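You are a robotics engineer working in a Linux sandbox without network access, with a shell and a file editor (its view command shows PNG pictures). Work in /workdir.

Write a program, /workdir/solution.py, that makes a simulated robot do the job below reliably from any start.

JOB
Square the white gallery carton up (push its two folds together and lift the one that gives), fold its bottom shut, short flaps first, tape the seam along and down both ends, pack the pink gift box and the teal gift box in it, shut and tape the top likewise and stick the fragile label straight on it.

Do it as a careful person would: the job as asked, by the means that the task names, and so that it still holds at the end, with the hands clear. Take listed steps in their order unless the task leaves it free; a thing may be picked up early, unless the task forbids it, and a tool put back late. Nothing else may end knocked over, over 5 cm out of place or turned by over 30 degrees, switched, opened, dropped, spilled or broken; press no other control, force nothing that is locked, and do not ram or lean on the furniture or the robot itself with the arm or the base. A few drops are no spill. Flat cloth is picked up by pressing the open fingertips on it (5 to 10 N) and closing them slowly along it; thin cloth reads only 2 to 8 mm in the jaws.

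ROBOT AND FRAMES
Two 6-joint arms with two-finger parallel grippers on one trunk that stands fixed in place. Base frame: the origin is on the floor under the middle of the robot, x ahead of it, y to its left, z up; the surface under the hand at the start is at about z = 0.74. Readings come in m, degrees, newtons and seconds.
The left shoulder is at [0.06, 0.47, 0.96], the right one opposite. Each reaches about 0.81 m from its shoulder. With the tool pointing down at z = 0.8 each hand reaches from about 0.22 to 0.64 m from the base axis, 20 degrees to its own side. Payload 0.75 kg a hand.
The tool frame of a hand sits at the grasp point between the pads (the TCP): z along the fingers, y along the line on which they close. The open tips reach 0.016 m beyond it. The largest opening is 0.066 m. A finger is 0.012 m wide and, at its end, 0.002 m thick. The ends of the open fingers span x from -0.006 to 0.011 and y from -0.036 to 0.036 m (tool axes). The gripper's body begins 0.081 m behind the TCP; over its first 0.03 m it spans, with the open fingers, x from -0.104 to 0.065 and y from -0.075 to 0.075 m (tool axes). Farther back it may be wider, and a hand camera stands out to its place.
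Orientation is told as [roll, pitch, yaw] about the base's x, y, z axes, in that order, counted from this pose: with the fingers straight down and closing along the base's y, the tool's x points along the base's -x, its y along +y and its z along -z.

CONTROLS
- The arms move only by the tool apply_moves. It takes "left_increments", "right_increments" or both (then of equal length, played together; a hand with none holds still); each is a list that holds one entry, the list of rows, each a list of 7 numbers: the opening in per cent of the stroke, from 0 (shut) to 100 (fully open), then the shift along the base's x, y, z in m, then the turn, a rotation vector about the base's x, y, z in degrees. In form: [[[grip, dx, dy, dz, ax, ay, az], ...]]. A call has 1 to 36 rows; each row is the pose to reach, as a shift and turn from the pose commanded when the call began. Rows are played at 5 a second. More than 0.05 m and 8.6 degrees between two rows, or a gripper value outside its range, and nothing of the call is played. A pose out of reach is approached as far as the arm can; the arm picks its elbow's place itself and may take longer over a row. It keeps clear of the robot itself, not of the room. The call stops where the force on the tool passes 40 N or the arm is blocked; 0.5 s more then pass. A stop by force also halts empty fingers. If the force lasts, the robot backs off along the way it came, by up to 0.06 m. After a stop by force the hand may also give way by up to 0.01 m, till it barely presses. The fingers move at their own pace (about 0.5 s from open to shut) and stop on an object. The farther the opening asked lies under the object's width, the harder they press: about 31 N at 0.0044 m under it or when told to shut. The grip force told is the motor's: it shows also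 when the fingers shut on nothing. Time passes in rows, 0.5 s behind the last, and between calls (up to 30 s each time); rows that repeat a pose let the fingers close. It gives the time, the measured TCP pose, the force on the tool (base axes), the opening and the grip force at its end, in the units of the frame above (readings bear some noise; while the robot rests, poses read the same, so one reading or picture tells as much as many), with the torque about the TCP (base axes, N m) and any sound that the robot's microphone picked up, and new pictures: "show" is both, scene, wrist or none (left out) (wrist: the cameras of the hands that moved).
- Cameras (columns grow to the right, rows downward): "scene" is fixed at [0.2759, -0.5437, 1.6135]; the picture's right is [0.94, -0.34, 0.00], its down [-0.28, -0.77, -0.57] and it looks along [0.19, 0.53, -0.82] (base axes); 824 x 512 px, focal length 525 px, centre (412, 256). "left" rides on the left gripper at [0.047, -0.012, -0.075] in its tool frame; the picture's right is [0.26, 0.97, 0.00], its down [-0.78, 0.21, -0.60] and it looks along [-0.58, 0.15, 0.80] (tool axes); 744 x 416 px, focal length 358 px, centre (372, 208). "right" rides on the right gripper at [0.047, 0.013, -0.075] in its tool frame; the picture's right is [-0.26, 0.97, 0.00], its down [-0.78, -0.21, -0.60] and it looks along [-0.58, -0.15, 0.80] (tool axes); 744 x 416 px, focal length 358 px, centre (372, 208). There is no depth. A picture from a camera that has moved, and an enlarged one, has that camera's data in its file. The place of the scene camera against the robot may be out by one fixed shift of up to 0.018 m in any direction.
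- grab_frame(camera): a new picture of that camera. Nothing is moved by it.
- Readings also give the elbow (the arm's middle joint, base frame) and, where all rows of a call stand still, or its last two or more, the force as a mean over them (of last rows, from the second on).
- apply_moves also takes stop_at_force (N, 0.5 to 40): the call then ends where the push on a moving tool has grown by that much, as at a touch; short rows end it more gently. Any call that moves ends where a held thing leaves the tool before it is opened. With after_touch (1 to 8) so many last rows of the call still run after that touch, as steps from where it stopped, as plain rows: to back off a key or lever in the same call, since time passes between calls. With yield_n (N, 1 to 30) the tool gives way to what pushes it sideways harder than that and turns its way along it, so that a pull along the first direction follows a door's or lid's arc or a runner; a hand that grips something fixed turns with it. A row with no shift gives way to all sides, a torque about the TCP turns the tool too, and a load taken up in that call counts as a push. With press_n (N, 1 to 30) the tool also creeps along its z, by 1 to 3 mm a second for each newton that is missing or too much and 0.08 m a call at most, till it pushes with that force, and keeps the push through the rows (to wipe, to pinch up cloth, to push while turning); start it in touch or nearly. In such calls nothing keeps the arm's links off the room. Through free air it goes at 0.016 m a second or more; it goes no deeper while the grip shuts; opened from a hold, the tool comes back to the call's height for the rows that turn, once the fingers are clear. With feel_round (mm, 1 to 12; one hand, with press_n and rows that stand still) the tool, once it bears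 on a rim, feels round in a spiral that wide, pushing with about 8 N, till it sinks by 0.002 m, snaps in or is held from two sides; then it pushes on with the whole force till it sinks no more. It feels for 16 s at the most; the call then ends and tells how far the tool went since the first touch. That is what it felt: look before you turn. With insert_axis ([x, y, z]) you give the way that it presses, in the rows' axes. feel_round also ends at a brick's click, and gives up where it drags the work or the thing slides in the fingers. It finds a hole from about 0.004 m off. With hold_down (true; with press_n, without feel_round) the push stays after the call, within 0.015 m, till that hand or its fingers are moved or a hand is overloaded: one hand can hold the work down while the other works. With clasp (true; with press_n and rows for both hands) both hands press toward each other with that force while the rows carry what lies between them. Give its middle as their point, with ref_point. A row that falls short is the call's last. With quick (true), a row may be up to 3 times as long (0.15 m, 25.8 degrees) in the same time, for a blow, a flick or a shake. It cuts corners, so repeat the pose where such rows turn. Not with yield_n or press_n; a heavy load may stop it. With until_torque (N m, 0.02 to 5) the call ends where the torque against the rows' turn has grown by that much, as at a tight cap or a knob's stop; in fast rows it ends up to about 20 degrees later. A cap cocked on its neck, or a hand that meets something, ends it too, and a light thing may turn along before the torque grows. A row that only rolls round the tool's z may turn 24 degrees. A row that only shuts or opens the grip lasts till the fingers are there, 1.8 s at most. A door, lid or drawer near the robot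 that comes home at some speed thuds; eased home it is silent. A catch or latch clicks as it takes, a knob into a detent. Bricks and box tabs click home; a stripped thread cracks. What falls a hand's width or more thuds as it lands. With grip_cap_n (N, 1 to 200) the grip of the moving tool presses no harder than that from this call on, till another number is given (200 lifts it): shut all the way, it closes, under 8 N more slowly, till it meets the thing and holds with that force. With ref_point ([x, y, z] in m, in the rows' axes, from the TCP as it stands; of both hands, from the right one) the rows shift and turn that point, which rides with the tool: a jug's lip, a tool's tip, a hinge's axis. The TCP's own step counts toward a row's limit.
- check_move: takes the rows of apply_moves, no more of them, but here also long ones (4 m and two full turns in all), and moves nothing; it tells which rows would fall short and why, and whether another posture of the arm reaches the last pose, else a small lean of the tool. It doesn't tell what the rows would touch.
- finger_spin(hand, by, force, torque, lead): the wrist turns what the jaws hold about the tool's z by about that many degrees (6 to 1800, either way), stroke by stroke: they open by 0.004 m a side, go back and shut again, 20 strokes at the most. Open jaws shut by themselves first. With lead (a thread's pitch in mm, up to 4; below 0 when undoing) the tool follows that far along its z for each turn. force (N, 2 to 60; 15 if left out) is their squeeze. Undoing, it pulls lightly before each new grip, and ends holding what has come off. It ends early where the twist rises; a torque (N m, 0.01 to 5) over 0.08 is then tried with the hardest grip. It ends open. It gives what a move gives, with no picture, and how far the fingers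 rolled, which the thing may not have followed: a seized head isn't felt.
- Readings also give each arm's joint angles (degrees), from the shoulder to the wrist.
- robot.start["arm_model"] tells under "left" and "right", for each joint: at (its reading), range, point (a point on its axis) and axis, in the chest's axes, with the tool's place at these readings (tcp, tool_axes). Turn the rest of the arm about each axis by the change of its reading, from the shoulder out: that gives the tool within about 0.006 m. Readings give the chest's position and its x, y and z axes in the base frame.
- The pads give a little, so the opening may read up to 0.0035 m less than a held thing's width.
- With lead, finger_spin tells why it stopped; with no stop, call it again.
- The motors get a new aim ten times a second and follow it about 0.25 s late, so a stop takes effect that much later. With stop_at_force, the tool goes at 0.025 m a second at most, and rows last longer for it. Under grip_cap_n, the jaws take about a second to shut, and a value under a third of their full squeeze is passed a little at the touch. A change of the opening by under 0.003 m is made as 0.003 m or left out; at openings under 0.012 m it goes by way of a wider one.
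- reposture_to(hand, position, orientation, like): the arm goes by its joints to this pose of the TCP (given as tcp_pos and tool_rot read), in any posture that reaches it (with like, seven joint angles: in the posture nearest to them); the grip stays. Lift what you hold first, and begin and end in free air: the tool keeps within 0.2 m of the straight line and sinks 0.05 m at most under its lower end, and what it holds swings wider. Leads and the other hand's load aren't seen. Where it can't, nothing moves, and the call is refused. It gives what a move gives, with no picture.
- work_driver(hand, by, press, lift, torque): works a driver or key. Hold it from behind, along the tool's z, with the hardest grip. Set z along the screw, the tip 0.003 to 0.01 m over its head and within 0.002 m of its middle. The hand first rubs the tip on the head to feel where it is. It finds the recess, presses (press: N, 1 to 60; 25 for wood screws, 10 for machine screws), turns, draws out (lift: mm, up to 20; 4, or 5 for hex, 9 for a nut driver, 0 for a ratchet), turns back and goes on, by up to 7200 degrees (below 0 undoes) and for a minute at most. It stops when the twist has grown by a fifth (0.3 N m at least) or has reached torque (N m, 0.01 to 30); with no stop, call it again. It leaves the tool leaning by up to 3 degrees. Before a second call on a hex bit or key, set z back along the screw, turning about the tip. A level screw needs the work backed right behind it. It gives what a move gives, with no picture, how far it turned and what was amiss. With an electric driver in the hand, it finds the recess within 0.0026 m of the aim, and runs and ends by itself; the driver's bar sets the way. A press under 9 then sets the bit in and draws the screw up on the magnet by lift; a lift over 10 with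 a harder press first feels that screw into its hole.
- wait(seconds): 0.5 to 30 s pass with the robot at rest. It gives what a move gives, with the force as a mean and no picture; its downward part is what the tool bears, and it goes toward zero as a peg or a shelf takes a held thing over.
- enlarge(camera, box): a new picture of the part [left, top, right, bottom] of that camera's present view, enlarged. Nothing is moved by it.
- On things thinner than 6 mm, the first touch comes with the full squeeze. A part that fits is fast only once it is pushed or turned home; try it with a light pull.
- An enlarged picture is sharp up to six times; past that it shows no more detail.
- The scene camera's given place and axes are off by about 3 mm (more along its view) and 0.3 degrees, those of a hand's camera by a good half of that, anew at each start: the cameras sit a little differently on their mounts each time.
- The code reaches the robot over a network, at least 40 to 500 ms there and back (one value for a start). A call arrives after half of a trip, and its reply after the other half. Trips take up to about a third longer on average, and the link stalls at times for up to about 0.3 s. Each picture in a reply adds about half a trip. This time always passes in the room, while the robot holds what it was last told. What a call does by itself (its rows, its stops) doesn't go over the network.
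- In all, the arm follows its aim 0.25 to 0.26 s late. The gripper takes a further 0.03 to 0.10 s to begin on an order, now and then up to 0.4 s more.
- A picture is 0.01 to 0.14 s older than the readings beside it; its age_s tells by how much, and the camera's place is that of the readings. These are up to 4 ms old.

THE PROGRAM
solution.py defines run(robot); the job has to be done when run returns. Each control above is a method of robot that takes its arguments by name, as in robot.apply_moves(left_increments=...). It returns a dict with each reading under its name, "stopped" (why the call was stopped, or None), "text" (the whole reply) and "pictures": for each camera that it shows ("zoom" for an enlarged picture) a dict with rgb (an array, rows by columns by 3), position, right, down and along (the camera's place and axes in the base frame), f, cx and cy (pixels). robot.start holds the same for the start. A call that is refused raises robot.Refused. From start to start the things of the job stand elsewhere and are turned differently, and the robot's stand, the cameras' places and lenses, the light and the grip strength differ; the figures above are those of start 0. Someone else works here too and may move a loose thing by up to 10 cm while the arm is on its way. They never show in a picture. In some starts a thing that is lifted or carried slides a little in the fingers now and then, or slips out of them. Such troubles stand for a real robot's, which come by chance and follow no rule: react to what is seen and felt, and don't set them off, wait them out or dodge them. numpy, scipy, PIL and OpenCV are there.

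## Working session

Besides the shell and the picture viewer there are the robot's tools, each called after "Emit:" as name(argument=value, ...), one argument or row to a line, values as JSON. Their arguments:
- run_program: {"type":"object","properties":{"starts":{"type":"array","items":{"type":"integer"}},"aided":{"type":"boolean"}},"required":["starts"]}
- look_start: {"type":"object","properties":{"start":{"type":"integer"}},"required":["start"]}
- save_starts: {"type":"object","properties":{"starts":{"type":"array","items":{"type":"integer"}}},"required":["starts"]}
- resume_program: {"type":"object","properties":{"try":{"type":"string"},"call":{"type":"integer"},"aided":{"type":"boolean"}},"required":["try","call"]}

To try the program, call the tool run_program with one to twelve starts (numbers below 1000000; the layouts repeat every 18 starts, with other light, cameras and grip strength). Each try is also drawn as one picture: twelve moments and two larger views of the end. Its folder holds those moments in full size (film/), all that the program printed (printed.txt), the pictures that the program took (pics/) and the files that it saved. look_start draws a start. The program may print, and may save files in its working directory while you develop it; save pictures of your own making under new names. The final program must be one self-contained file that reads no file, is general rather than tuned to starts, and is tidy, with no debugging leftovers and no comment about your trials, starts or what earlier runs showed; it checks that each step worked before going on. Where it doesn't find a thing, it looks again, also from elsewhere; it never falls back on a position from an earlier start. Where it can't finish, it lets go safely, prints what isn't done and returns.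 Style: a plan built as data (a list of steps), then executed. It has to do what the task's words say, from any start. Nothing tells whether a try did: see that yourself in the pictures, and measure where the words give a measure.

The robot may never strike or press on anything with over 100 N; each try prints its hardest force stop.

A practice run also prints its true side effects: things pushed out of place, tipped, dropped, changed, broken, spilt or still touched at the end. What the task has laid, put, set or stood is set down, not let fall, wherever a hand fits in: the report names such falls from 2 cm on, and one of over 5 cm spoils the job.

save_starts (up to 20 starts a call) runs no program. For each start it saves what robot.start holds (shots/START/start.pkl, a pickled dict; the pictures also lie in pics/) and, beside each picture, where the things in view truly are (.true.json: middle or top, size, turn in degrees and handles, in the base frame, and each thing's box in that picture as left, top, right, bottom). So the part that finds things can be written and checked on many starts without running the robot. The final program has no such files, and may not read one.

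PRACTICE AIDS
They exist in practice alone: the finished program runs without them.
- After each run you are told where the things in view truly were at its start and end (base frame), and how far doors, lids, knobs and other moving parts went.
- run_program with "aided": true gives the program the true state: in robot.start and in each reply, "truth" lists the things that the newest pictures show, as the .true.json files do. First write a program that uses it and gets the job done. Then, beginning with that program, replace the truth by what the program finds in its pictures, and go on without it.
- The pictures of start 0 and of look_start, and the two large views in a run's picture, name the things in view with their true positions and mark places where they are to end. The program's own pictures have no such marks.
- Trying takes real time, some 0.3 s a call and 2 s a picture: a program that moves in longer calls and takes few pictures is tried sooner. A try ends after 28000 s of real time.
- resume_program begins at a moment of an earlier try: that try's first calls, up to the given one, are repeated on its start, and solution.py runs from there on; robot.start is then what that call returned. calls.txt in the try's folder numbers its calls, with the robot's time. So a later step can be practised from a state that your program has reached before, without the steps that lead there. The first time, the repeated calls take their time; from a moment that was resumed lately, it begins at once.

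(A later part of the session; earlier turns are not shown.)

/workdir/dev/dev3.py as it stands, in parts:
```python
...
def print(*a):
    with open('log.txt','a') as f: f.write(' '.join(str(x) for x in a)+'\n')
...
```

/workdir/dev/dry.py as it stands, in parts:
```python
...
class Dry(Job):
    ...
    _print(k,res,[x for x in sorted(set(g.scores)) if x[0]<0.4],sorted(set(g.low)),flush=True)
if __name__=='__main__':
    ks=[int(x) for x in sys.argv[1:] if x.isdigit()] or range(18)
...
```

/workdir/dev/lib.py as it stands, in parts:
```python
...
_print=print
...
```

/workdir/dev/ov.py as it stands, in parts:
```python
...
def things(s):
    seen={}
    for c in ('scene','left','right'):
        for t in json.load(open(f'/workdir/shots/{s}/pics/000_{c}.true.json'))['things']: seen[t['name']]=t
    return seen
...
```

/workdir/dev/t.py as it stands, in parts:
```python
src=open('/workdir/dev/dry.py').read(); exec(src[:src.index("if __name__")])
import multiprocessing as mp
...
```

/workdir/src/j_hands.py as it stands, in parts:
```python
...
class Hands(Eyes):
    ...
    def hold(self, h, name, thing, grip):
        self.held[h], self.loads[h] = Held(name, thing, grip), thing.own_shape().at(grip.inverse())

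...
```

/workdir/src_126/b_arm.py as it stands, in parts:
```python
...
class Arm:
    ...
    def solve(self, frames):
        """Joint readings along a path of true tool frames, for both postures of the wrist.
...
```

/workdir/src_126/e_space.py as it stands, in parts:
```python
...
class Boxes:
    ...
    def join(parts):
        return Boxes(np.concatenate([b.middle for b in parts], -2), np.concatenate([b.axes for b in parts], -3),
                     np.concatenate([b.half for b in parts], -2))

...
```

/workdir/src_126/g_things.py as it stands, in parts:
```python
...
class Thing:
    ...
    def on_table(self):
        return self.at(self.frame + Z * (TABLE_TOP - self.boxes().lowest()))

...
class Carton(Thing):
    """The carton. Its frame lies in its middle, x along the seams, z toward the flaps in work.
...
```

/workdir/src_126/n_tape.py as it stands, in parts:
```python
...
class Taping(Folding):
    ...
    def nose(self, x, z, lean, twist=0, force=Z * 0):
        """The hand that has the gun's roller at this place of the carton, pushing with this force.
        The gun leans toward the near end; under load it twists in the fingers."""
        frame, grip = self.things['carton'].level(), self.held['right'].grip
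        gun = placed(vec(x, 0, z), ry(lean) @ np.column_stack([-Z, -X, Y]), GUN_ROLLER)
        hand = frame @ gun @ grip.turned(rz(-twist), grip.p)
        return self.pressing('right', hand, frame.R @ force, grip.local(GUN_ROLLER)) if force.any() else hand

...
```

```bash
cd /workdir && grep -n -A75 '== 6' runs/127_start111/log.txt | cut -c1-170 | head -120
```

```text
55:== 6 tape the bottom @223 t556.5
56-   226 r taking_the_gun [7, 19]
57-  see 228 gun 1v b0.96 s0.16 T[ 463 -438  769] yaw0.0 tilt0 d[-6 -4  0] dyaw-0.8
58-   237 l holding_the_flaps [0, 45]
59-  see 243 carton 2v b0.99 s0.07 T[ 423 -145  861] psi132 up1.00 sk-3 [96,45,93,48] [0,2,0,-1] | d[ 0 -5  0] r[0 0 0] sk0 [6,1,-1,1] [0,-1,0,1]
60-  see 249 carton 2v b0.96 s0.08 T[ 424 -145  861] psi132 up1.00 sk-3 [96,90,93,90] [0,1,0,0] | d[-1 -6  0] r[ 0  0 -1] sk1 [6,-1,-1,0] [0,0,1,0]
61-   250 r starting_the_strip [-55]
62-  gun 252 [-48 -16   2] [-0.7 -1.8 -0.8] [-4 -6 -3] 
63-  gun 254 [-46 -17   2] [-0.9 -2.2 -1.1] [-3 -7 -2] 
64- 256  carton [ 4 -5  0] roller [-120    7  -10] read [-125    7  -14] turn [ 0.3 -1.7 -0.7] eff [-0.2 -1.9  3.3] w 0.0218
65-  TEXT 260 ['heard: rip']
66- 261  carton [ 4 -6  0] roller [-110    3   -1] read [-110    3    7] turn [ 0.3 -1.8  3.2] eff [ 6.2 -1.8 -0.9] w 0.0224
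67- 263  carton [ 4 -6  0] roller [-110    2    9] read [-108    2   22] turn [ 0.3 -1.6  5.2] eff [ 4.8 -1.3  0.1] w 0.0228
68-  TEXT 264 ['heard: rip']
69- 265  carton [ 4 -6  0] roller [-111    1   14] read [-108    2   27] turn [ 0.2 -1.3  5.3] eff [ 4.8 -0.5  1.5] w 0.0228
70- 267  carton [ 4 -6  0] roller [-111    2   27] read [-108    2   41] turn [ 0.3 -1.6  5.6] eff [ 4.5 -1.2  0.3] w 0.0228
71-  TEXT 268 ['heard: rip']
72- 269  carton [ 4 -6  0] roller [-111    3   34] read [-108    2   46] turn [ 0.4 -2.   5.2] eff [ 4.3 -1.4  0.4] w 0.0228
73- 272  carton [ 4 -6  0] roller [-118    4   66] read [-117    3   70] turn [ 0.3 -1.8  2.9] eff [-0.5 -2.1 -1.2] w 0.0224
74- 275  carton [ 4 -6  0] roller [-84   3  69] read [-90   3  70] turn [ 0.1 -0.8 -0.5] eff [-1.1  0.8  7.1] w 0.0218
75-  gun 277 [-47 -16  -2] [-1.4 -1.7 -0.3] [-2 -7 -2] 
76- 279  carton [ 4 -6  0] roller [-77  -4  66] read [-80   2  65] turn [ 0.  -0.1  0.5] eff [-2.5 -2.2  1.9] w 0.0218
77-  TEXT 283 ['heard: rip']
78- 284  carton [ 4 -6  0] roller [-82 -11  63] read [-86  -3  61] turn [-0.   0.2 -0. ] eff [-0.6  0.4 -0.7] w 0.0218
79- 286  carton [ 4 -5  0] roller [-82  -9  62] read [-85  -2  61] turn [-0.1  0.4  0.2] eff [-0.9  0.7 -9.6] w 0.0218
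80- 288  carton [ 4 -6  0] roller [-82  -9  62] read [-86  -2  61] turn [-0.   0.3 -0.1] eff [-1.4  0.3 -9.5] w 0.0218
81- 290  carton [ 4 -6  0] roller [-83 -10  62] read [-86  -2  61] turn [-0.1  0.3  0.2] eff [ -2.4  -0.7 -10.6] w 0.0218
82-  TEXT 291 ['heard: rip']
83- 292  carton [ 4 -6  0] roller [-69  -4  63] read [-73   3  61] turn [-0.1  0.4  0.1] eff [ 1.2  1.5 -5.4] w 0.0218
84-  TEXT 293 ['heard: rip, rip']
85- 294  carton [ 4 -6  0] roller [-49  -4  63] read [-44   1  60] turn [ 0.1 -0.5  2.7] eff [ 1.4  1.7 -7.1] w 0.0221
86-  TEXT 295 ['heard: rip']
87- 296  carton [ 4 -6  0] roller [-18  -4  63] read [-12   0  59] turn [ 0.  -0.2  3.2] eff [ 1.9  2.7 -6.2] w 0.0221
88-  TEXT 299 ['heard: rip, rip']
89- 300  carton [ 4 -6  0] roller [16 -2 63] read [25  0 60] turn [ 0.1 -0.6  3.8] eff [ 1.5  1.5 -6.9] w 0.0224
90-  TEXT 301 ['heard: rip']
91- 302  carton [ 4 -6  0] roller [52 -5 63] read [61 -1 60] turn [ 0.  -0.   3.7] eff [ 1.2  3.1 -6.9] w 0.0224
92-  TEXT 303 ['heard: rip']
93- 304  carton [ 4 -6  0] roller [82 -4 63] read [91  0 60] turn [ 0.  -0.2  3.7] eff [ 1.1  1.8 -8. ] w 0.0224
94-  TEXT 305 ['heard: rip']
95- 306  carton [ 4 -6  0] roller [87 -4 63] read [96 -2 60] turn [ 0.1 -0.4  3.7] eff [ 1.3  2.5 -7.6] w 0.0224
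96- 308  carton [ 4 -6  0] roller [105  -6  70] read [104   0  68] turn [-0.1  0.6  0.2] eff [-0.3  0.9  3.7] w 0.0218
97-== near wall @308 t709.8
98- 310  carton [ 4 -6  0] roller [110  -4  69] read [107  -1  69] turn [-0.1  0.4 -0.3] eff [0.1 1.  3.5] w 0.0218
99- 312  carton [ 4 -6  0] roller [128  -1  61] read [126   0  61] turn [-0.   0.1 -0.7] eff [-0.1  0.   2.5] w 0.0218
100-   314 l steadying_the_carton [0.05, -0.045, 130, 50, 180]
101-  gun 318 [-48 -16  -3] [-0.7 -2.1  1.6] [ 1 -3 -3] 
102- 320  carton [ 4 -6  0] roller [126   0  51] read [126   0  44] turn [ 0.  -0.3  1.6] eff [-0.6 -0.6  2.9] w 0.0218
103- 325  carton [ 4 -6  0] roller [124  -5  48] read [124  -2  43] turn [-0.1  0.3  1.5] eff [0.1 0.4 1.2] w 0.0218
104- 327  carton [ 4 -6  0] roller [120  -3  42] read [117  -1  39] turn [-0.   0.1  0.2] eff [-1.3 -0.   1.3] w 0.0218
105-  TEXT 328 ['heard: rip']
106- 329  carton [ 3 -6  0] roller [99 -1 64] read [102   1  61] turn [ 0.2 -1.   0.4] eff [-3.  -1.  -2.7] w 0.0221
107- 331  carton [ 3 -6  0] roller [96  0 63] read [96 -1 49] turn [ 0.2 -0.8  3.7] eff [ 0.2 -0.8 -3.7] w 0.0221
108- 333  carton [ 3 -6  0] roller [92 -1 63] read [96 -2 39] turn [ 0.1 -0.6  7. ] eff [ 0.1 -0.4 -4.3] w 0.0228
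109- 335  carton [ 3 -6  0] roller [91 -2 64] read [94 -2 38] turn [ 0.1 -0.5  7.5] eff [ 0.2 -0.3 -5.8] w 0.0228
110- 337  carton [ 3 -6  0] roller [92 -1 63] read [95 -3 38] turn [ 0.2 -1.   7.4] eff [ 0.1 -0.5 -7.2] w 0.0231
111- 339  carton [ 3 -6  0] roller [89 -3 65] read [94 -5 33] turn [ 0.3 -1.4  9.2] eff [  0.1  -0.1 -10. ] w 0.0241
112-tape the bottom: the gun has caught on the carton
113-   at 341 ['tape_near_wall:2782', 'tape_near_wall:2289', 'roll_to:2198', 'roll:2780', 'roll:2192']
114-  TEXT 342 ['heard: snap']
115-   347 r laying_the_gun [7, 19]
116-  see 357 gun 1v b0.97 s0.06 T[ 467 -438  769] yaw-1.0 tilt0 d[-9 -6  0] dyaw0.1
117:== 6 tape the bottom @357 t810.2
118-  see 359 carton 1v b1.00 s0.10 T[ 425 -145  861] psi133 up1.00 sk-3 [96,90,93,90] [0,1,0,0] | d[-1 -6  0] r[ 0  0 -1] sk1 [6,-1,-1,0] [0,1,1,0]
119-   371 r taking_the_gun [7, 19]
120-  see 373 gun 1v b0.96 s0.15 T[ 467 -438  769] yaw-1.0 tilt0 d[-6 -4  0] dyaw-0.3
121-   380 l holding_the_flaps [0, 45]
122-  see 386 carton 2v b0.97 s0.09 T[ 425 -145  861] psi133 up1.00 sk-3 [96,90,93,90] [0,1,0,0] | d[-1 -7  0] r[ 0  0 -1] sk1 [6,-1,-1,0] [0,1,1,0]
123-  see 394 carton 2v b0.96 s0.09 T[ 425 -146  861] psi133 up1.00 sk-3 [96,90,93,90] [0,2,0,0] | d[-1 -7  1] r[ 0  0 -1] sk0 [6,-1,-1,-1] [0,1,1,1]
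124-   395 r starting_the_strip [-55]
125-  gun 397 [-47 -18   7] [ 0.2 -2.8  1.4] [-1 -4 -5] 
126-  gun 399 [-47 -18   7] [ 0.3 -2.8  1.4] [-2 -4 -4] 
127- 401  carton [ 4 -6 -1] roller [-121    1  -12] read [-122    3  -13] turn [ 0.1 -0.4  1.6] eff [-0.5 -0.4  2.8] w 0.0218
128-  TEXT 405 ['heard: rip']
129- 406  carton [ 4 -6 -1] roller [-110    2    4] read [-107    3   14] turn [ 0.1 -0.6  5. ] eff [ 6.4 -1.6  0.2] w 0.0221
130-  TEXT 407 ['heard: rip']
131- 408  carton [ 4 -6 -1] roller [-111    3   13] read [-103    4   30] turn [ 0.2 -1.   7.8] eff [ 5.4 -0.1  2.5] w 0.0228
132-  TEXT 409 ['heard: rip']
133- 410  carton [ 4 -6 -1] roller [-110    3   32] read [-103    5   49] turn [ 0.2 -1.   7.7] eff [ 5.  -1.8  1.4] w 0.0228
134- 413  carton [ 4 -6 -1] roller [-122    3   75] read [-115    3   79] turn [ 0.1 -0.7  4.9] eff [ 0.3 -1.4 -0.8] w 0.0224
135- 416  carton [ 4 -6 -1] roller [-90   4  80] read [-89   5  79] turn [-0.1  0.5  2.1] eff [-2.2 -3.9  0.8] w 0.0218
136-  gun 418 [-47 -17   3] [-1.  -2.9 -0. ] [-2 -6 -1] 
137- 420  carton [ 4 -6 -1] roller [-71  -2  69] read [-74   4  67] turn [-0.1  0.3  0.4] eff [-2.8 -3.5  0.9] w 0.0218
138- 425  carton [ 4 -6 -1] roller [-84  -8  62] read [-86  -1  60] turn [-0.1  0.4  0.5] eff [ 0.3  0.5 -0.7] w 0.0218
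139-  TEXT 426 ['heard: rip']
140- 427  carton [ 4 -6 -1] roller [-85  -7  62] read [-86   2  60] turn [-0.2  1.2  1. ] eff [ -0.3   0.9 -10.7] w 0.0218
141- 429  carton [ 4 -6 -1] roller [-83  -5  61] read [-87   1  59] turn [-0.1  0.3  0.3] eff [ -0.9   0.8 -10.4] w 0.0218
142-  TEXT 430 ['heard: rip']
143- 431  carton [ 4 -6 -1] roller [-72   1  62] read [-75   7  60] turn [-0.1  0.6  0.4] eff [ 1.5 -0.2 -8.3] w 0.0218
144-  TEXT 432 ['heard: rip']
145- 433  carton [ 4 -6 -1] roller [-51   1  61] read [-46   7  57] turn [-0.1  0.6  3.1] eff [ 2.3 -0.7 -9.8] w 0.0224
146-  TEXT 434 ['heard: rip']
147- 435  carton [ 4 -6 -1] roller [-28   1  62] read [-15   7  55] turn [-0.1  0.6  5.6] eff [  2.3  -2.1 -11.5] w 0.0228
148-  TEXT 438 ['heard: rip']
149- 439  carton [ 4 -6 -1] roller [ 7  1 62] read [20  5 56] turn [-0.   0.2  5.6] eff [ 2.4  0.7 -9.2] w 0.0228
150-  TEXT 440 ['heard: rip']
151- 441  carton [ 4 -6 -1] roller [41  2 62] read [54  5 56] turn [-0.   0.1  5.5] eff [ 3.2  0.8 -8.2] w 0.0228
152-  TEXT 442 ['heard: rip']
153- 443  carton [ 4 -6 -1] roller [72  2 62] read [85  5 56] turn [-0.1  0.3  5.5] eff [  2.5  -0.6 -10.6] w 0.0228
154- 445  carton [ 4 -6 -1] roller [82  1 62] read [95  4 56] turn [-0.1  0.5  5.4] eff [ 2.6  0.7 -8.9] w 0.0228
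155-  TEXT 446 ['heard: rip']
156- 447  carton [ 4 -6 -1] roller [100   0  69] read [99  4 67] turn [-0.1  0.8  0.6] eff [ 0.3 -0.1  3.1] w 0.0218
157-== near wall @447 t981.3
158- 449  carton [ 4 -6 -1] roller [108  -1  73] read [105   2  71] turn [-0.1  0.8  0.2] eff [0.2 0.  2.7] w 0.0218
159- 451  carton [ 4 -6 -1] roller [128   0  64] read [124   3  64] turn [-0.1  0.7 -0.4] eff [ 0.2 -1.3  1.9] w 0.0218
160-   453 l steadying_the_carton [0.05, -0.045, 130, 50, 180]
161-  gun 457 [-47 -16   0] [-0.5 -3.9  1.4] [ 0 -2 -4] 
162- 459  carton [ 4 -6 -1] roller [124   1  54] read [123   0  49] turn [ 0.1 -0.7  1. ] eff [ 0.  -0.5  2.1] w 0.0218
163- 462  carton [ 4 -6 -1] roller [122  -1  45] read [122   0  40] turn [ 0.  -0.2  1. ] eff [0.1 0.9 2.4] w 0.0218
164- 464  carton [ 4 -6 -1] roller [119  -1  42] read [118   0  38] turn [ 0.  -0.1  0.7] eff [-1.7 -0.6  1.7] w 0.0218
165-  TEXT 465 ['heard: rip']
166- 466  carton [ 4 -6 -1] roller [120  -1  38] read [109   2  49] turn [-0.1  0.4 -5.1] eff [-7.5  0.1  1.8] w 0.0231
167-  TEXT 467 ['heard: rip']
168- 468  carton [ 4 -7 -1] roller [118  -1  16] read [109   1  27] turn [-0.   0.1 -4.7] eff [-6.5 -1.1  1.8] w 0.0231
169- 470  carton [ 3 -6 -1] roller [117  -1  21] read [107   1  33] turn [-0.   0.1 -5. ] eff [-6.5 -0.   2. ] w 0.0231
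170-  TEXT 471 ['heard: rip']
171- 472  carton [ 0 -7 -1] roller [115  -2  -1] read [104   0  11] turn [-0.   0.2 -5. ] eff [-5.1  0.9  2.6] w 0.0231
172- 474  carton [ 0 -7 -1] roller [121  -1  -9] read [112   2   1] turn [-0.   0.1 -4.5] eff [ 0.1 -0.2  1.9] w 0.0231
173- 476  carton [ 0 -7 -1] roller [128  -4   0] read [111  -1   4] turn [ 0.  -0.2 -4.8] eff [-0.1  0.3  1.7] w 0.0228
174-  TEXT 477 ['heard: snap']
```

```bash
cd /workdir && cat > /tmp/q.py <<'E'
src=open('/workdir/dev/dry.py').read(); exec(src[:src.index("if __name__")])
g=Dry(9); g.scores=[]
_print(OVER_END,OVER_TOP,LID)
for dx,dy in ((0,0),(0.01,-0.005),(-0.01,0.0)):
  g.things['carton']=Carton(FOLDING_PLACE+vec(dx,dy,0),0,{(s,e):90 if e>0 else 0 for s in SIDES for e in(1,-1)},90).on_table()
  g.hold('right','gun',g.things['gun'],GUN_SUNK+vec(-0.005,0,0))
  for lean in (-58,-55,-52,-49,-46,-43,-37,-25):
    P=[(-OVER_END-0.025,0.025,lean),(-OVER_END-.006,0,lean),(-OVER_END,0.04,lean,2.5),(-OVER_END,0.05,lean,3),(-OVER_END-0.004,OVER_TOP+0.008,lean,2.5),(-OVER_END-0.004,OVER_TOP+0.016,lean,5)]
    q=g.arms['right'].solve([g.nose(*p) for p in P])[0]
    _print(dx,lean,q[:,2].round(),q[0].round())
E
python3 /tmp/q.py; grep -n "FOLDING_PLACE =" -B1 -A2 src/*.py
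```

```text
0.1155 0.065 0.053
0 -58 [29. 44. 42. 41. 35. 32.] [ -9.  62.  29.  64. 100. -26.]
0 -55 [33. 47. 45. 43. 37. 34.] [ -9.  58.  33.  62.  98. -28.]
0 -52 [37. 50. 47. 45. 40. 37.] [ -8.  54.  37.  60.  96. -30.]
0 -49 [41. 53. 49. 48. 42. 39.] [ -7.  51.  41.  58.  94. -32.]
0 -46 [44. 56. 52. 50. 44. 41.] [ -7.  48.  44.  56.  92. -34.]
0 -43 [47. 58. 54. 52. 46. 43.] [ -6.  45.  47.  54.  90. -35.]
0 -37 [53. 63. 58. 56. 50. 47.] [ -4.  39.  53.  50.  86. -37.]
0 -25 [64. 72. 66. 64. 58. 56.] [  1.  28.  64.  42.  77. -40.]
0.01 -58 [nan nan nan nan nan nan] [-9. nan nan nan nan nan]
0.01 -55 [17. 40. 37. 35. 26. 21.] [ -9.  67.  17.  63. 102. -21.]
0.01 -52 [26. 44. 40. 38. 30. 25.] [ -8.  60.  26.  60.  99. -26.]
0.01 -49 [32. 47. 43. 41. 33. 29.] [ -8.  56.  32.  58.  97. -29.]
0.01 -46 [37. 50. 46. 44. 36. 33.] [ -7.  52.  37.  56.  95. -31.]
0.01 -43 [41. 53. 48. 46. 39. 36.] [ -6.  48.  41.  54.  93. -33.]
0.01 -37 [48. 59. 53. 51. 45. 41.] [ -4.  42.  48.  50.  88. -36.]
0.01 -25 [60. 69. 63. 60. 54. 51.] [  0.  30.  60.  42.  79. -39.]
-0.01 -58 [38. 50. 49. 47. 43. 41.] [ -9.  57.  38.  63.  98. -30.]
-0.01 -55 [42. 53. 51. 49. 44. 42.] [ -9.  54.  42.  61.  96. -32.]
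-0.01 -52 [45. 55. 53. 51. 46. 44.] [ -8.  51.  45.  59.  95. -34.]
-0.01 -49 [47. 58. 55. 53. 48. 46.] [ -8.  48.  47.  57.  93. -35.]
-0.01 -46 [50. 60. 57. 55. 50. 47.] [ -7.  45.  50.  56.  91. -36.]
-0.01 -43 [53. 63. 59. 57. 52. 49.] [ -6.  42.  53.  54.  89. -37.]
-0.01 -37 [58. 67. 62. 61. 55. 53.] [ -4.  36.  58.  50.  85. -39.]
-0.01 -25 [68. 76. 70. 68. 62. 60.] [  1.  25.  68.  42.  76. -41.]
src/l_turn.py-4-
src/l_turn.py:5:FOLDING_PLACE = Frame(vec(0.42, -0.15, 0), rz(133))    # where both hands reach all flaps and the whole seam
src/l_turn.py-6-FILLING_PLACE = Frame(vec(0.44, -0.27, 0), rz(115))    # where the right hand reaches into it
src/l_turn.py-7-LID = 0.053    # the outside of the shut flaps, above the carton's middle
```

```bash
cd /workdir && grep -h "starting_the_strip" runs/*/log.txt | sed 's/.*starting_the_strip//' | sort | uniq -c; grep -l "passed its limit" runs/*/log.txt runs/*/printed.txt | tail -30 | while read f; do echo $f $(grep -c "passed its limit" $f) $(grep -m1 "passed its limit" $f | cut -c1-90); done
```

```text
      2  [-37]
      1  [-40]
      6  [-43]
      5  [-46]
     33  [-49]
      8  [-52]
     21  [-55]
     17  [-58]
      5  []
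runs/008_start7/log.txt 2 STOP 9 stopped in row 4 (left hand): the force on the tool passed its limit at 40 N (the r
runs/009_start7/log.txt 1 STOP 40 stopped in row 1 (right hand): the force on the tool passed its limit at 51
runs/012_start7/log.txt 3 STOP 11 stopped in row 3 (left hand): the force on the tool passed its limit at 40 N (the
runs/024_start6/log.txt 1 STOP 13 stopped in row 4 (left hand): the force on the tool passed its limit at 40 N (the
runs/026_start6/log.txt 1 STOP 39 stopped in row 4 (right hand): the force on the tool passed its limit at 40 N (the
runs/031_start6/log.txt 1 STOP 26 stopped in row 6 (right hand): the force on the tool passed its limit at 40 N (the
runs/044_start6/log.txt 2 STOP 90 stopped in row 10 (left hand): the force on the tool passed its limit at 40 N (the
runs/099_start13/log.txt 6 STOP 95 stopped in row 5 (right hand): the force on the tool passed its limit at 40 N (t
runs/102_start13/log.txt 4 STOP 115 stopped in row 5 (right hand): the force on the tool passed its limit at 44 N (
runs/102_start2/log.txt 1 STOP 318 stopped in row 3 (right hand): the force on the tool passed its limit at 40 N (
runs/102_start3/log.txt 3 STOP 248 stopped in row 4 (right hand): the force on the tool passed its limit at 40 N (
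runs/105_start13/log.txt 2 STOP 124 stopped in row 3 (right hand): the force on the tool passed its limit at 45 N (
runs/106_start4/log.txt 2 STOP 332 stopped in row 5 (left hand): the force on the tool passed its limit at 40 N (t
runs/112_start33/log.txt 2 STOP 138 stopped in row 22 (right hand): the force on the tool passed its limit at 40 N
runs/125_start28/log.txt 2 STOP 651 stopped in row 17 (right hand): the force on the tool passed its limit at 40 N
runs/004_start7/printed.txt 6 STOP 35 stopped in row 1 (right hand): the force on the tool passed its limit at 43 N (the
runs/126_start111/printed.txt 3 tape the bottom: the move was stopped: stopped in row 4 (right hand): the force on the too
runs/126_start114/printed.txt 2 square the carton up: the move was stopped: stopped in row 6 (right hand): the force on th
runs/126_start117/printed.txt 4 tape the bottom: the move was stopped: stopped in row 3 (right hand): the force on the too
```

```bash
cd /workdir && cat src/l_turn.py src/m_fold.py
```

```text
# --------------------------------------------------------- turning the carton

FOLDING_PLACE = Frame(vec(0.42, -0.15, 0), rz(133))    # where both hands reach all flaps and the whole seam
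FILLING_PLACE = Frame(vec(0.44, -0.27, 0), rz(115))    # where the right hand reaches into it
LID = 0.053    # the outside of the shut flaps, above the carton's middle


class Turning(Squaring):
    """Stands the carton on either end at a place of work."""

    def __init__(self, robot):
        super().__init__(robot)
        self.end = 'bottom'    # the end toward which the carton's z points

    def stands(self, end, place):
        if end != self.end:
            self.end, self.things['carton'] = end, self.things['carton'].from_other_end()
        self.things['carton'] = self.see('carton').facing(place.R[:, 0])
        return self.is_at(place, 0.012, 4)

    def is_at(self, place, distance, degrees):
        frame = self.things['carton'].frame
        return frame.near(place + Z * frame.p[2], distance, degrees)

    def stand(self, _end, place):
        if self.things['carton'].frame.R[2, 2] < -0.7:
            self.tip_over()
        else:
            self.carry(place)

    def low_way(self, goal, clearance):
        """Frames that take the carton to the goal, just clear of the table."""
        carton = self.things['carton']
        return [carton.at(carton.frame.toward(goal, t)).on_table().frame + Z * clearance for t in np.linspace(0, 1, 9)]

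    def carry(self, place):
        """Takes the carton by a flap and the wall under it, and stands it at the place."""
        clearance = 0.002 if self.things['carton'].frame.R[2, 2] > 0.7 else 0.025

        def carrying_the_carton(side, roll, lean, turn):
            carton = self.things['carton']
            grip = carton.wall(side) @ Frame(Z * 0.056, rx(lean) @ tool_axes(-Z, X * roll))
            held = carton.frame.inverse() @ grip
            way = [frame @ held for frame in self.low_way(place @ Frame(Z * 0, rz(turn)), clearance)]
            down = way[-1] - Z * (clearance - 0.001)
            return [backed(grip, 0.1), grip] + way + [down, backed(down, 0.1)]

        def options():
            carton = self.things['carton']
            sides = [side for side in LONG + SHORT if carton.wall(side).R[2, 0] > -0.5 and carton.flaps[side, 1] < 12]
            turns = [turn for turn in (0, 180) if self.room('carton', self.low_way(
                place @ Frame(Z * 0, rz(turn)), clearance)[2:]) > 0.005]
            return [(side, roll, lean, turn)
                    for side in sides for lean in (0, 15, -15) for roll in (1, -1) for turn in turns]

        path = carrying_the_carton(*self.close_in('carton', Way('right', carrying_the_carton, options, 0.03))[0])
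        self.go('right', path[1], 0.015)
        self.take('right', 'carton', (0.0005, 0.008))
        self.go('right', path[2:-2], 0.015, turn=4)
        self.go('right', path[-2], 0.006)
        self.release('right', 0.03)
        self.go('right', path[-1])

    def tip_over(self):
        """Lays the carton that stands on its open flaps on a long wall, those flaps toward the robot.
        The right hand pushes a short flap aside to take the near long flap by its end."""
        opening, inward = 0.028, 0.034

        def lower():
            return self.things['carton'].from_other_end().facing(FOLDING_PLACE.R[:, 0])

        def steady(yaw, pitch, roll, height=0.0):
            frame = lower().frame
            return placed(frame(0, 0, LID + height), frame.R @ aimed(yaw, pitch, roll), TIP)

        def steadying_the_carton(*option):
            return [steady(*option, 0.04), steady(*option)]

        def at_flap(depth):
            carton = lower()
            y = carton.frame.local(carton.flap(90, -1)(0, 0, 0.04))[1]
            return placed(carton.frame(-0.1035 + depth, y, -0.096), carton.frame.R @ aimed(0, 55), LEAD)

        def way(x, y):
            turn = lower().frame.inverse() @ self.things['carton'].frame
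            return self.low_way(Frame(vec(x, y, 0), rz(90) @ rx(90)) @ turn, 0.012)

        def tipping_the_carton(x, y):
            held = self.things['carton'].frame.inverse() @ at_flap(inward)
            frames = [frame @ held for frame in way(x, y)]
            down = frames[-1] - Z * 0.012
            return [at_flap(-0.025), at_flap(0), at_flap(inward)] + frames + [down, down - Y * 0.06]

        def options():
            return [(x, y)
                    for y in (-0.1, -0.13, -0.16) for x in (0.46, 0.48) if self.room('carton', way(x, y)) > 0.008]

        place, where = self.close_in('carton', Way('right', tipping_the_carton, options, opening), Way(
            'left', steadying_the_carton,
            [(yaw, pitch, roll) for pitch in (60, 45) for yaw in (180, 160) for roll in (0, 180)], 0.05))
        path = tipping_the_carton(*place)
        self.go('left', steady(*where, 0.004), 0.01)
        self.press('left', steady(*where), -Z * 15)
        self.go('right', path[2], 0.004, hold=1)
        self.settle('right')
        self.take('right', 'carton', (0.0005, 0.008))
        self.lift_off('left', 0.06)
        self.things['carton'] = self.carried('right')
        self.rest('left')
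        self.go('right', path[3], 0.008)
        self.go('right', path[4:-2], 0.015, turn=4)
        self.go('right', path[-2], 0.008)
        self.release('right', opening)
        self.go('right', path[-1], 0.01)
        carton = self.things['carton']
        self.things['carton'] = carton.bent({(max(SHORT, key=lambda side: -carton.wall(side).p[1]), 1): 18})


# ------------------------------------------------------------ folding flaps

SHORT_SHUT = 85    # from here on, the long flaps pass over the short ones


class Folding(Turning):
    """Folds the upper flaps. Each has to go well past its place, since the card springs back."""

    def __init__(self, robot):
        super().__init__(robot)
        self.overbend = {}    # (end, side): the angle to which that short flap was last pushed

    def expect_flaps(self, angles):
        self.things['carton'] = self.things['carton'].bent({(side, 1): angle for side, angle in angles.items()})

    def least_fold(self, sides, *hands):
        """Measures these upper flaps, whatever their angles, and gives the smaller one."""
        if not self.glance('carton', *hands):
            self.see('carton')
            self.glance('carton', *hands)
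        carton = self.things['carton']
        for side in sides:
            angles = range(-6, 112 if side in SHORT else 91, 3)
            carton = max((carton.bent({(side, 1): angle}) for angle in angles), key=lambda c: evidence(c, self.views))
        self.things['carton'] = Fit(carton.varied, carton.spread, self.views, (0.005, 0.003)).thing
        return min(self.things['carton'].flaps[side, 1] for side in sides)

    def short_flaps_shut(self):
        frame = self.see('carton').frame
        if (self.end, 0) not in self.overbend:
            return False
        self.point_camera('left', frame(0, 0, CREASE[0]), 0.26, frame.R @ unit(Z + X), 20)
        return self.least_fold(SHORT, 'left') >= SHORT_SHUT

    def fold_short_flaps(self):
        carton = self.things['carton']
        if self.end == 'bottom' and max(carton.flaps[side, 1] for side in SHORT) < 15:
            self.break_crease()
        else:
            self.squeeze_short_flaps()

    def break_crease(self):
        """Bends one short flap by a pinch; that keeps the open tube from shearing flat."""
        def pinch(side, roll, lean, angle):
            return self.things['carton'].flap(side, 1, angle) @ Frame(Z * 0.06, rx(lean) @ tool_axes(-Z, X * roll))

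        def bending_a_flap(*option):
            start = self.things['carton'].flaps[option[0], 1]
            return [pinch(*option, start) + Z * 0.05] + [pinch(*option, a) for a in np.linspace(start, 50, 6)]

        where, = self.close_in('carton', Way('right', bending_a_flap, [
            (side, roll, lean) for lean in (0, 15, -15) for side in (180, 0) for roll in (1, -1)], 0.03))
        path = bending_a_flap(*where)
        self.go('right', path[1], 0.015)
        self.go('right', 0.0, hold=3, options={'grip_cap_n': 20})
        self.go('right', path[2:], 0.008, turn=4, hold=2)
        self.go('right', [pinch(*where, 40), pinch(*where, 28)], 0.008, turn=4)
        self.go('right', 0.03, hold=2)
        self.go('right', backed(self.aim('right'), 0.06))
        self.expect_flaps({where[0]: 26})

    def squeeze_short_flaps(self):
        """Each hand pushes its flap in with one finger, then squeezes the crease between flap and wall."""
        sides, leans = {'right': 180, 'left': 0}, {'right': 0, 'left': 16}

        def at(h, angle, roll, out=0.0):
            def course(*values):
                return np.interp(angle, [0, 30, 60, 90, 110, 135, 160, 175], values)
            carton = self.things['carton']
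            wall = carton.wall(sides[h])
            pitch = course(32, 25, 15, 8, 4, 0, 0, 0) + leans[h] * course(0.5, 0.6, 0.8, 1, 1, 1, 1, 1)
            R, opening = wall.R @ aimed(180, pitch, roll), course(50, 55, 63, 66, 65, 48, 20, 10) / 1000
            point = carton.flap(sides[h], 1, angle)(CARD / 2 + out + 0.002 * max(0, cosd(angle)), 0,
                                                    course(56, 56, 54, 50, 47, 42, 38, 36) / 1000)
            return placed(point - R[:, 0] * 0.01, R, fingertip(-np.sign(R[:, 1] @ wall.R[:, 0]), opening)), opening

        def pushing(h, angle):
            frame, opening = at(h, angle, rolls[h])
            return self.pressing(h, frame, -Z * 4 * sind(angle) * ramp(angle - start(h), 0, 20)), opening

        def start(h):
            return self.things['carton'].flaps[sides[h], 1]

        def folding_a_short_flap(h, roll):
            return ([at(h, start(h), roll, 0.02)[0] + Z * (0.04 + 0.04 * sind(start(h)))]
                    + [at(h, angle, roll)[0] for angle in np.linspace(start(h), 175, 10)])

        if max(map(start, sides)) > 45:
            del sides[max(sides, key=start)]
        rolls = dict(self.close_in('carton', *[Way(h, folding_a_short_flap, [(h, 90), (h, -90)], 0.055, (other(h),))
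                                               for h in sides]))
        ends = {}
        for h, side in sides.items():
            last = self.overbend.get((self.end, side))
            ends[h] = 163 if last is None else min(175, last + 2 * max(0, 89 - start(h)))
            self.overbend[self.end, side] = ends[h]
        self.move(0.01, **{h: at(h, start(h), rolls[h], 0.008) for h in sides})
        self.settle(*sides)
        self.move(0.006, hold=1, options={'grip_cap_n': FULL_GRIP},
                  **{h: [pushing(h, a) for a in np.linspace(start(h), ends[h], 30)] for h in sides})
        self.call('wait', seconds=9)
        self.move(0.01, hold=1, **{h: [at(h, a, rolls[h]) for a in np.linspace(ends[h], 75, 10)] for h in sides})
        self.move(**{h: self.aim(h) + Z * 0.08 for h in sides})
        self.expect_flaps({side: 88 for side in sides.values()})

    def long_flaps_folded(self):
        return self.least_fold(LONG) > 36

    def fold_long_flaps(self):
        """Both hands lay the long flaps flat; they spring half open till the tape holds them."""
        sides = {'right': 90, 'left': 270}

        def at(h, angle, roll, yaw, out=0.0):
            carton = self.things['carton']
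            point = carton.flap(sides[h], 1, angle)(CARD / 2 + 0.002 + out, 0, 0.056 - 0.008 * angle / 90)
            return placed(point, carton.wall(sides[h]).R @ aimed(180 + yaw, 55 - angle / 9, roll), TIP)

        def start(h):
            return self.things['carton'].flaps[sides[h], 1]

        def folding_a_long_flap(h, option):
            return ([at(h, start(h), *option, 0.025) + Z * 0.02]
                    + [at(h, angle, *option) for angle in np.linspace(start(h), 90, 7)])

        if max(map(start, sides)) < 12 and not self.is_at(FOLDING_PLACE, 0.02, 7):
            return self.carry(FOLDING_PLACE)
        options = [(roll, yaw) for yaw in (0, 20, -20, 40, -40, 55, -55) for roll in (0, 90, -90, 180)]
        ways = dict(self.close_in('carton', *[Way(h, folding_a_long_flap, [(h, o) for o in options], 0.0, (other(h),))
                                              for h in sides]))
        self.move(0.01, **{h: at(h, start(h), *ways[h], 0.006) for h in sides})
        self.settle(*sides)
        self.move(0.006, hold=1, **{h: [at(h, a, *ways[h]) for a in np.linspace(start(h), 92, 19)] for h in sides})
        self.call('wait', seconds=6)
        self.move(0.008, **{h: [at(h, a, *ways[h]) for a in range(90, 39, -10)] + [at(h, 40, *ways[h], 0.03)]
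                            for h in sides})
        self.expect_flaps({side: 46 for side in LONG})
```

```bash
cd /workdir && cat > solution.py <<'E'
import numpy as np
def run(robot):
    def show(r): print(r.get('stopped'), r['right_tcp_pos'], r['right_ft_force'], r['right_joint angles'])
    s = robot.start; show(s)
    p = np.array(s['right_tcp_pos']); d = np.array([0.06, -0.47, 0.96]) - p; d /= np.linalg.norm(d)
    for k in (0.004, 0.008, 0.014, 0.022, 0.035):
        show(robot.reposture_to(hand='right', position=list(p + d * k + [0, 0, 0.012]), orientation=s['right_tool_rot'], like=s['right_joint angles']))
E
```

```text
(no output)
```

Emit:
resume_program(
  try="126_start117",
  call=286,
)

```text
start 117: the program ran to its end; ended at 582 s after 5 calls; force stops 2, the hardest at 40 N; side effects: pk carton back bottom is still touched; pk carton front bottom is still touched; pk gun is still touched; picture: runs/129_start117/film.png
truly, at the start (base frame, m): white gallery carton middle [0.47, -0.12, 0.742], turned -90.0 degrees; pink gift box middle [0.38, 0.121, 0.757], turned -83.0 degrees; white gallery carton inside top [0.425, -0.12, 0.813], turned -90.0 degrees; teal gift box middle [0.477, 0.134, 0.757], turned -87.0 degrees; fragile label middle [0.584, 0.148, 0.815], turned -88.0 degrees; white gallery carton left bottom flap middle [0.388, -0.09, 0.748], turned to 0.0 degrees (shut 90.0, open 0.0); white gallery carton front bottom flap middle [0.384, -0.12, 0.742], turned to 0.0 degrees (shut 90.0, open 0.0); white gallery carton back bottom flap middle [0.384, -0.26, 0.751], turned to 0.0 degrees (shut 90.0, open 0.0); white gallery carton left wall middle [0.47, -0.09, 0.748], turned to 2.0 degrees (shut 90.0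, open 0.0); white gallery carton right bottom flap middle [0.388, -0.29, 0.744], turned to -0.0 degrees (shut 90.0, open 0.0); white gallery carton back wall middle [0.47, -0.26, 0.751], turned to 178.0 degrees (shut 90.0, open 0.0); label feeder middle [0.61, 0.15, 0.777], turned -88.0 degrees; white gallery carton left top flap middle [0.552, -0.09, 0.748], turned to 0.0 degrees (shut 90.0, open 0.0); white gallery carton right wall middle [0.47, -0.29, 0.744], turned to 2.0 degrees (shut 90.0, open 0.0); white gallery carton front top flap middle [0.556, -0.12, 0.742], turned to 0.0 degrees (shut 90.0, open 0.0)
truly, at the end (base frame, m): white gallery carton middle [0.476, -0.114, 0.861], turned 127.0 degrees; pink gift box middle [0.38, 0.121, 0.757], turned -83.0 degrees; white gallery carton inside top [0.418, -0.157, 0.906], turned 127.0 degrees; teal gift box middle [0.477, 0.134, 0.757], turned -87.0 degrees; fragile label middle [0.584, 0.148, 0.815], turned -88.0 degrees; white gallery carton right bottom flap middle [0.375, -0.103, 0.906], turned to 94.2 degrees (shut 90.0, open 0.0); red tape gun middle [0.564, -0.368, 0.896], turned 141.0 degrees; white gallery carton back bottom flap middle [0.385, -0.174, 0.917], turned to 81.5 degrees (shut 90.0, open 0.0); white gallery carton front bottom flap middle [0.448, -0.135, 0.919], turned to 79.7 degrees (shut 90.0, open 0.0); white gallery carton right wall middle [0.355, -0.074, 0.861], turned to 87.3 degrees (shut 90.0, open 0.0); white gallery carton back wall middle [0.357, -0.196, 0.861], turned to 92.7 degrees (shut 90.0, open 0.0); white gallery carton left bottom flap middle [0.457, -0.207, 0.905], turned to 95.2 degrees (shut 90.0, open 0.0); white gallery carton left wall middle [0.477, -0.236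, 0.861], turned to 87.3 degrees (shut 90.0, open 0.0); white gallery carton back top flap middle [0.358, -0.195, 0.775], turned to 1.1 degrees (shut 90.0, open 0.0); white gallery carton left top flap middle [0.477, -0.236, 0.779], turned to 0.0 degrees (shut 90.0, open 0.0); carton leaflet middle [0.824, -0.203, 0.873], turned -91.0 degrees
truly, parts that move: white gallery carton left bottom flap turns from 90 (shut) to 0 (open) degrees: 0 at the start, 0 to 95.2 on the way, 95.2 at the end; white gallery carton front bottom flap turns from 90 (shut) to 0 (open) degrees: 0 at the start, 0 to 90.5 on the way, 79.7 at the end; white gallery carton back bottom flap turns from 90 (shut) to 0 (open) degrees: 0 at the start, 0 to 90.4 on the way, 81.5 at the end; white gallery carton left wall turns from 90 (shut) to 0 (open) degrees: 2 at the start, 2 to 87.3 on the way, 87.3 at the end; white gallery carton right bottom flap turns from 90 (shut) to 0 (open) degrees: -0 at the start, -0 to 94.2 on the way, 94.2 at the end; white gallery carton back wall turns from 90 (shut) to 0 (open) degrees: 178 at the start, 92.7 to 178 on the way, 92.7 at the end; white gallery carton left top flap turns from 90 (shut) to 0 (open) degrees: 0 at the start, 0 to 0 on the way, 0 at the end; white gallery carton right wall turns from 90 (shut) to 0 (open) degrees: 2 at the start, 2 to 87.3 on the way, 87.3 at the end
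stopped in row 3 (right hand): the force on the tool passed its limit at 40 N (the readings are from after the stop); the commanded pose is now the measured one [0.62, -0.3623, 0.946] [-19.5, 2.1, -6.4] [-5.5, 57.9, 0.0, 34.2, 54.9, 100.0, -24.7]
None [0.6168, -0.3651, 0.9371] [15.4, -1.7, -1.9] [-5.7, 57.9, 0.0, 35.6, 54.1, 100.0, -24.9]
None [0.6115, -0.3679, 0.9231] [31.7, -5.1, -5.8] [-6.0, 57.9, 0.0, 38.5, 53.8, 99.6, -26.3]
None [0.6056, -0.3686, 0.9217] [32.4, -4.4, -6.8] [-6.1, 56.1, 0.0, 42.5, 53.5, 98.6, -28.0]
None [0.5975, -0.3702, 0.922] [30.2, -5.2, -7.0] [-6.3, 53.5, 0.0, 47.5, 53.1, 97.4, -30.1]
None [0.586, -0.3751, 0.9248] [28.3, -4.8, -6.5] [-7.0, 49.8, 0.0, 53.9, 52.7, 95.9, -32.9]
```

```bash
cd /workdir && python3 - <<'E'
import glob,re
for f in sorted(glob.glob('runs/1[0-2]*/log.txt')):
    L=open(f).read().split('\n')
    for i,l in enumerate(L):
        if '== near wall' in l:
            M=[x for x in L[i:i+30] if 'roller' in x or x.startswith('  gun')]
            j=next((k for k,x in enumerate(M) if x.startswith('  gun')),None)
            if j is None or len(M)<j+6: continue
            print(f[5:-8],' | '.join(re.sub(r'.*roller (\[.*?\]) read (\[.*?\]).*w (.*)',r'\1\2 \3',x) for x in M[j+3:j+6]).replace('  ',' '))
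E
sed -n 1,200p src/a_geom.py | grep -n "def turned" -A4
```

```text
103_start3 [118 -2 41][113  0 42] 0.0217 | [114  2 31][109  2 33] 0.022 | [113  1 11][109  3 13] 0.022
104_start4 [111  1 41][108 -1 47] 0.0228 | [114  0 22][107 -1 32] 0.0228 | [112  2  4][108  1 12] 0.0231
108_start4 [113  7 43][118  1 35] 0.0218 | [93 7 63][97 1 58] 0.0218 | [90 8 63][95 2 51] 0.0218
111_start8 [115  0 40][113  0 38] 0.0217 | [114  0 44][109  1 50] 0.022 | [114  3 25][108  1 33] 0.0221
127_start111 [120 -3 42][117 -1 39] 0.0218 | [99 -1 64][102  1 61] 0.0221 | [96 0 63][96 -1 49] 0.0221
127_start111 [119 -1 42][118  0 38] 0.0218 | [120 -1 38][109  2 49] 0.0231 | [118 -1 16][109  1 27] 0.0231
127_start114 [116  6 41][117  1 36] 0.0217 | [115  4 46][112  0 49] 0.022 | [114  6 29][111  1 34] 0.022
127_start117 [112  5 47][117  1 40] 0.0217 | [91 4 65][96 1 58] 0.0217 | [96 5 67][102  2 60] 0.0217
138:    def turned(self, R, pivot):
139-        return Frame(pivot + R @ (self.p - pivot), R @ self.R)
140-
141-    def righted(self, up):
142-        """The frame, turned the shortest way till this direction points up."""
```

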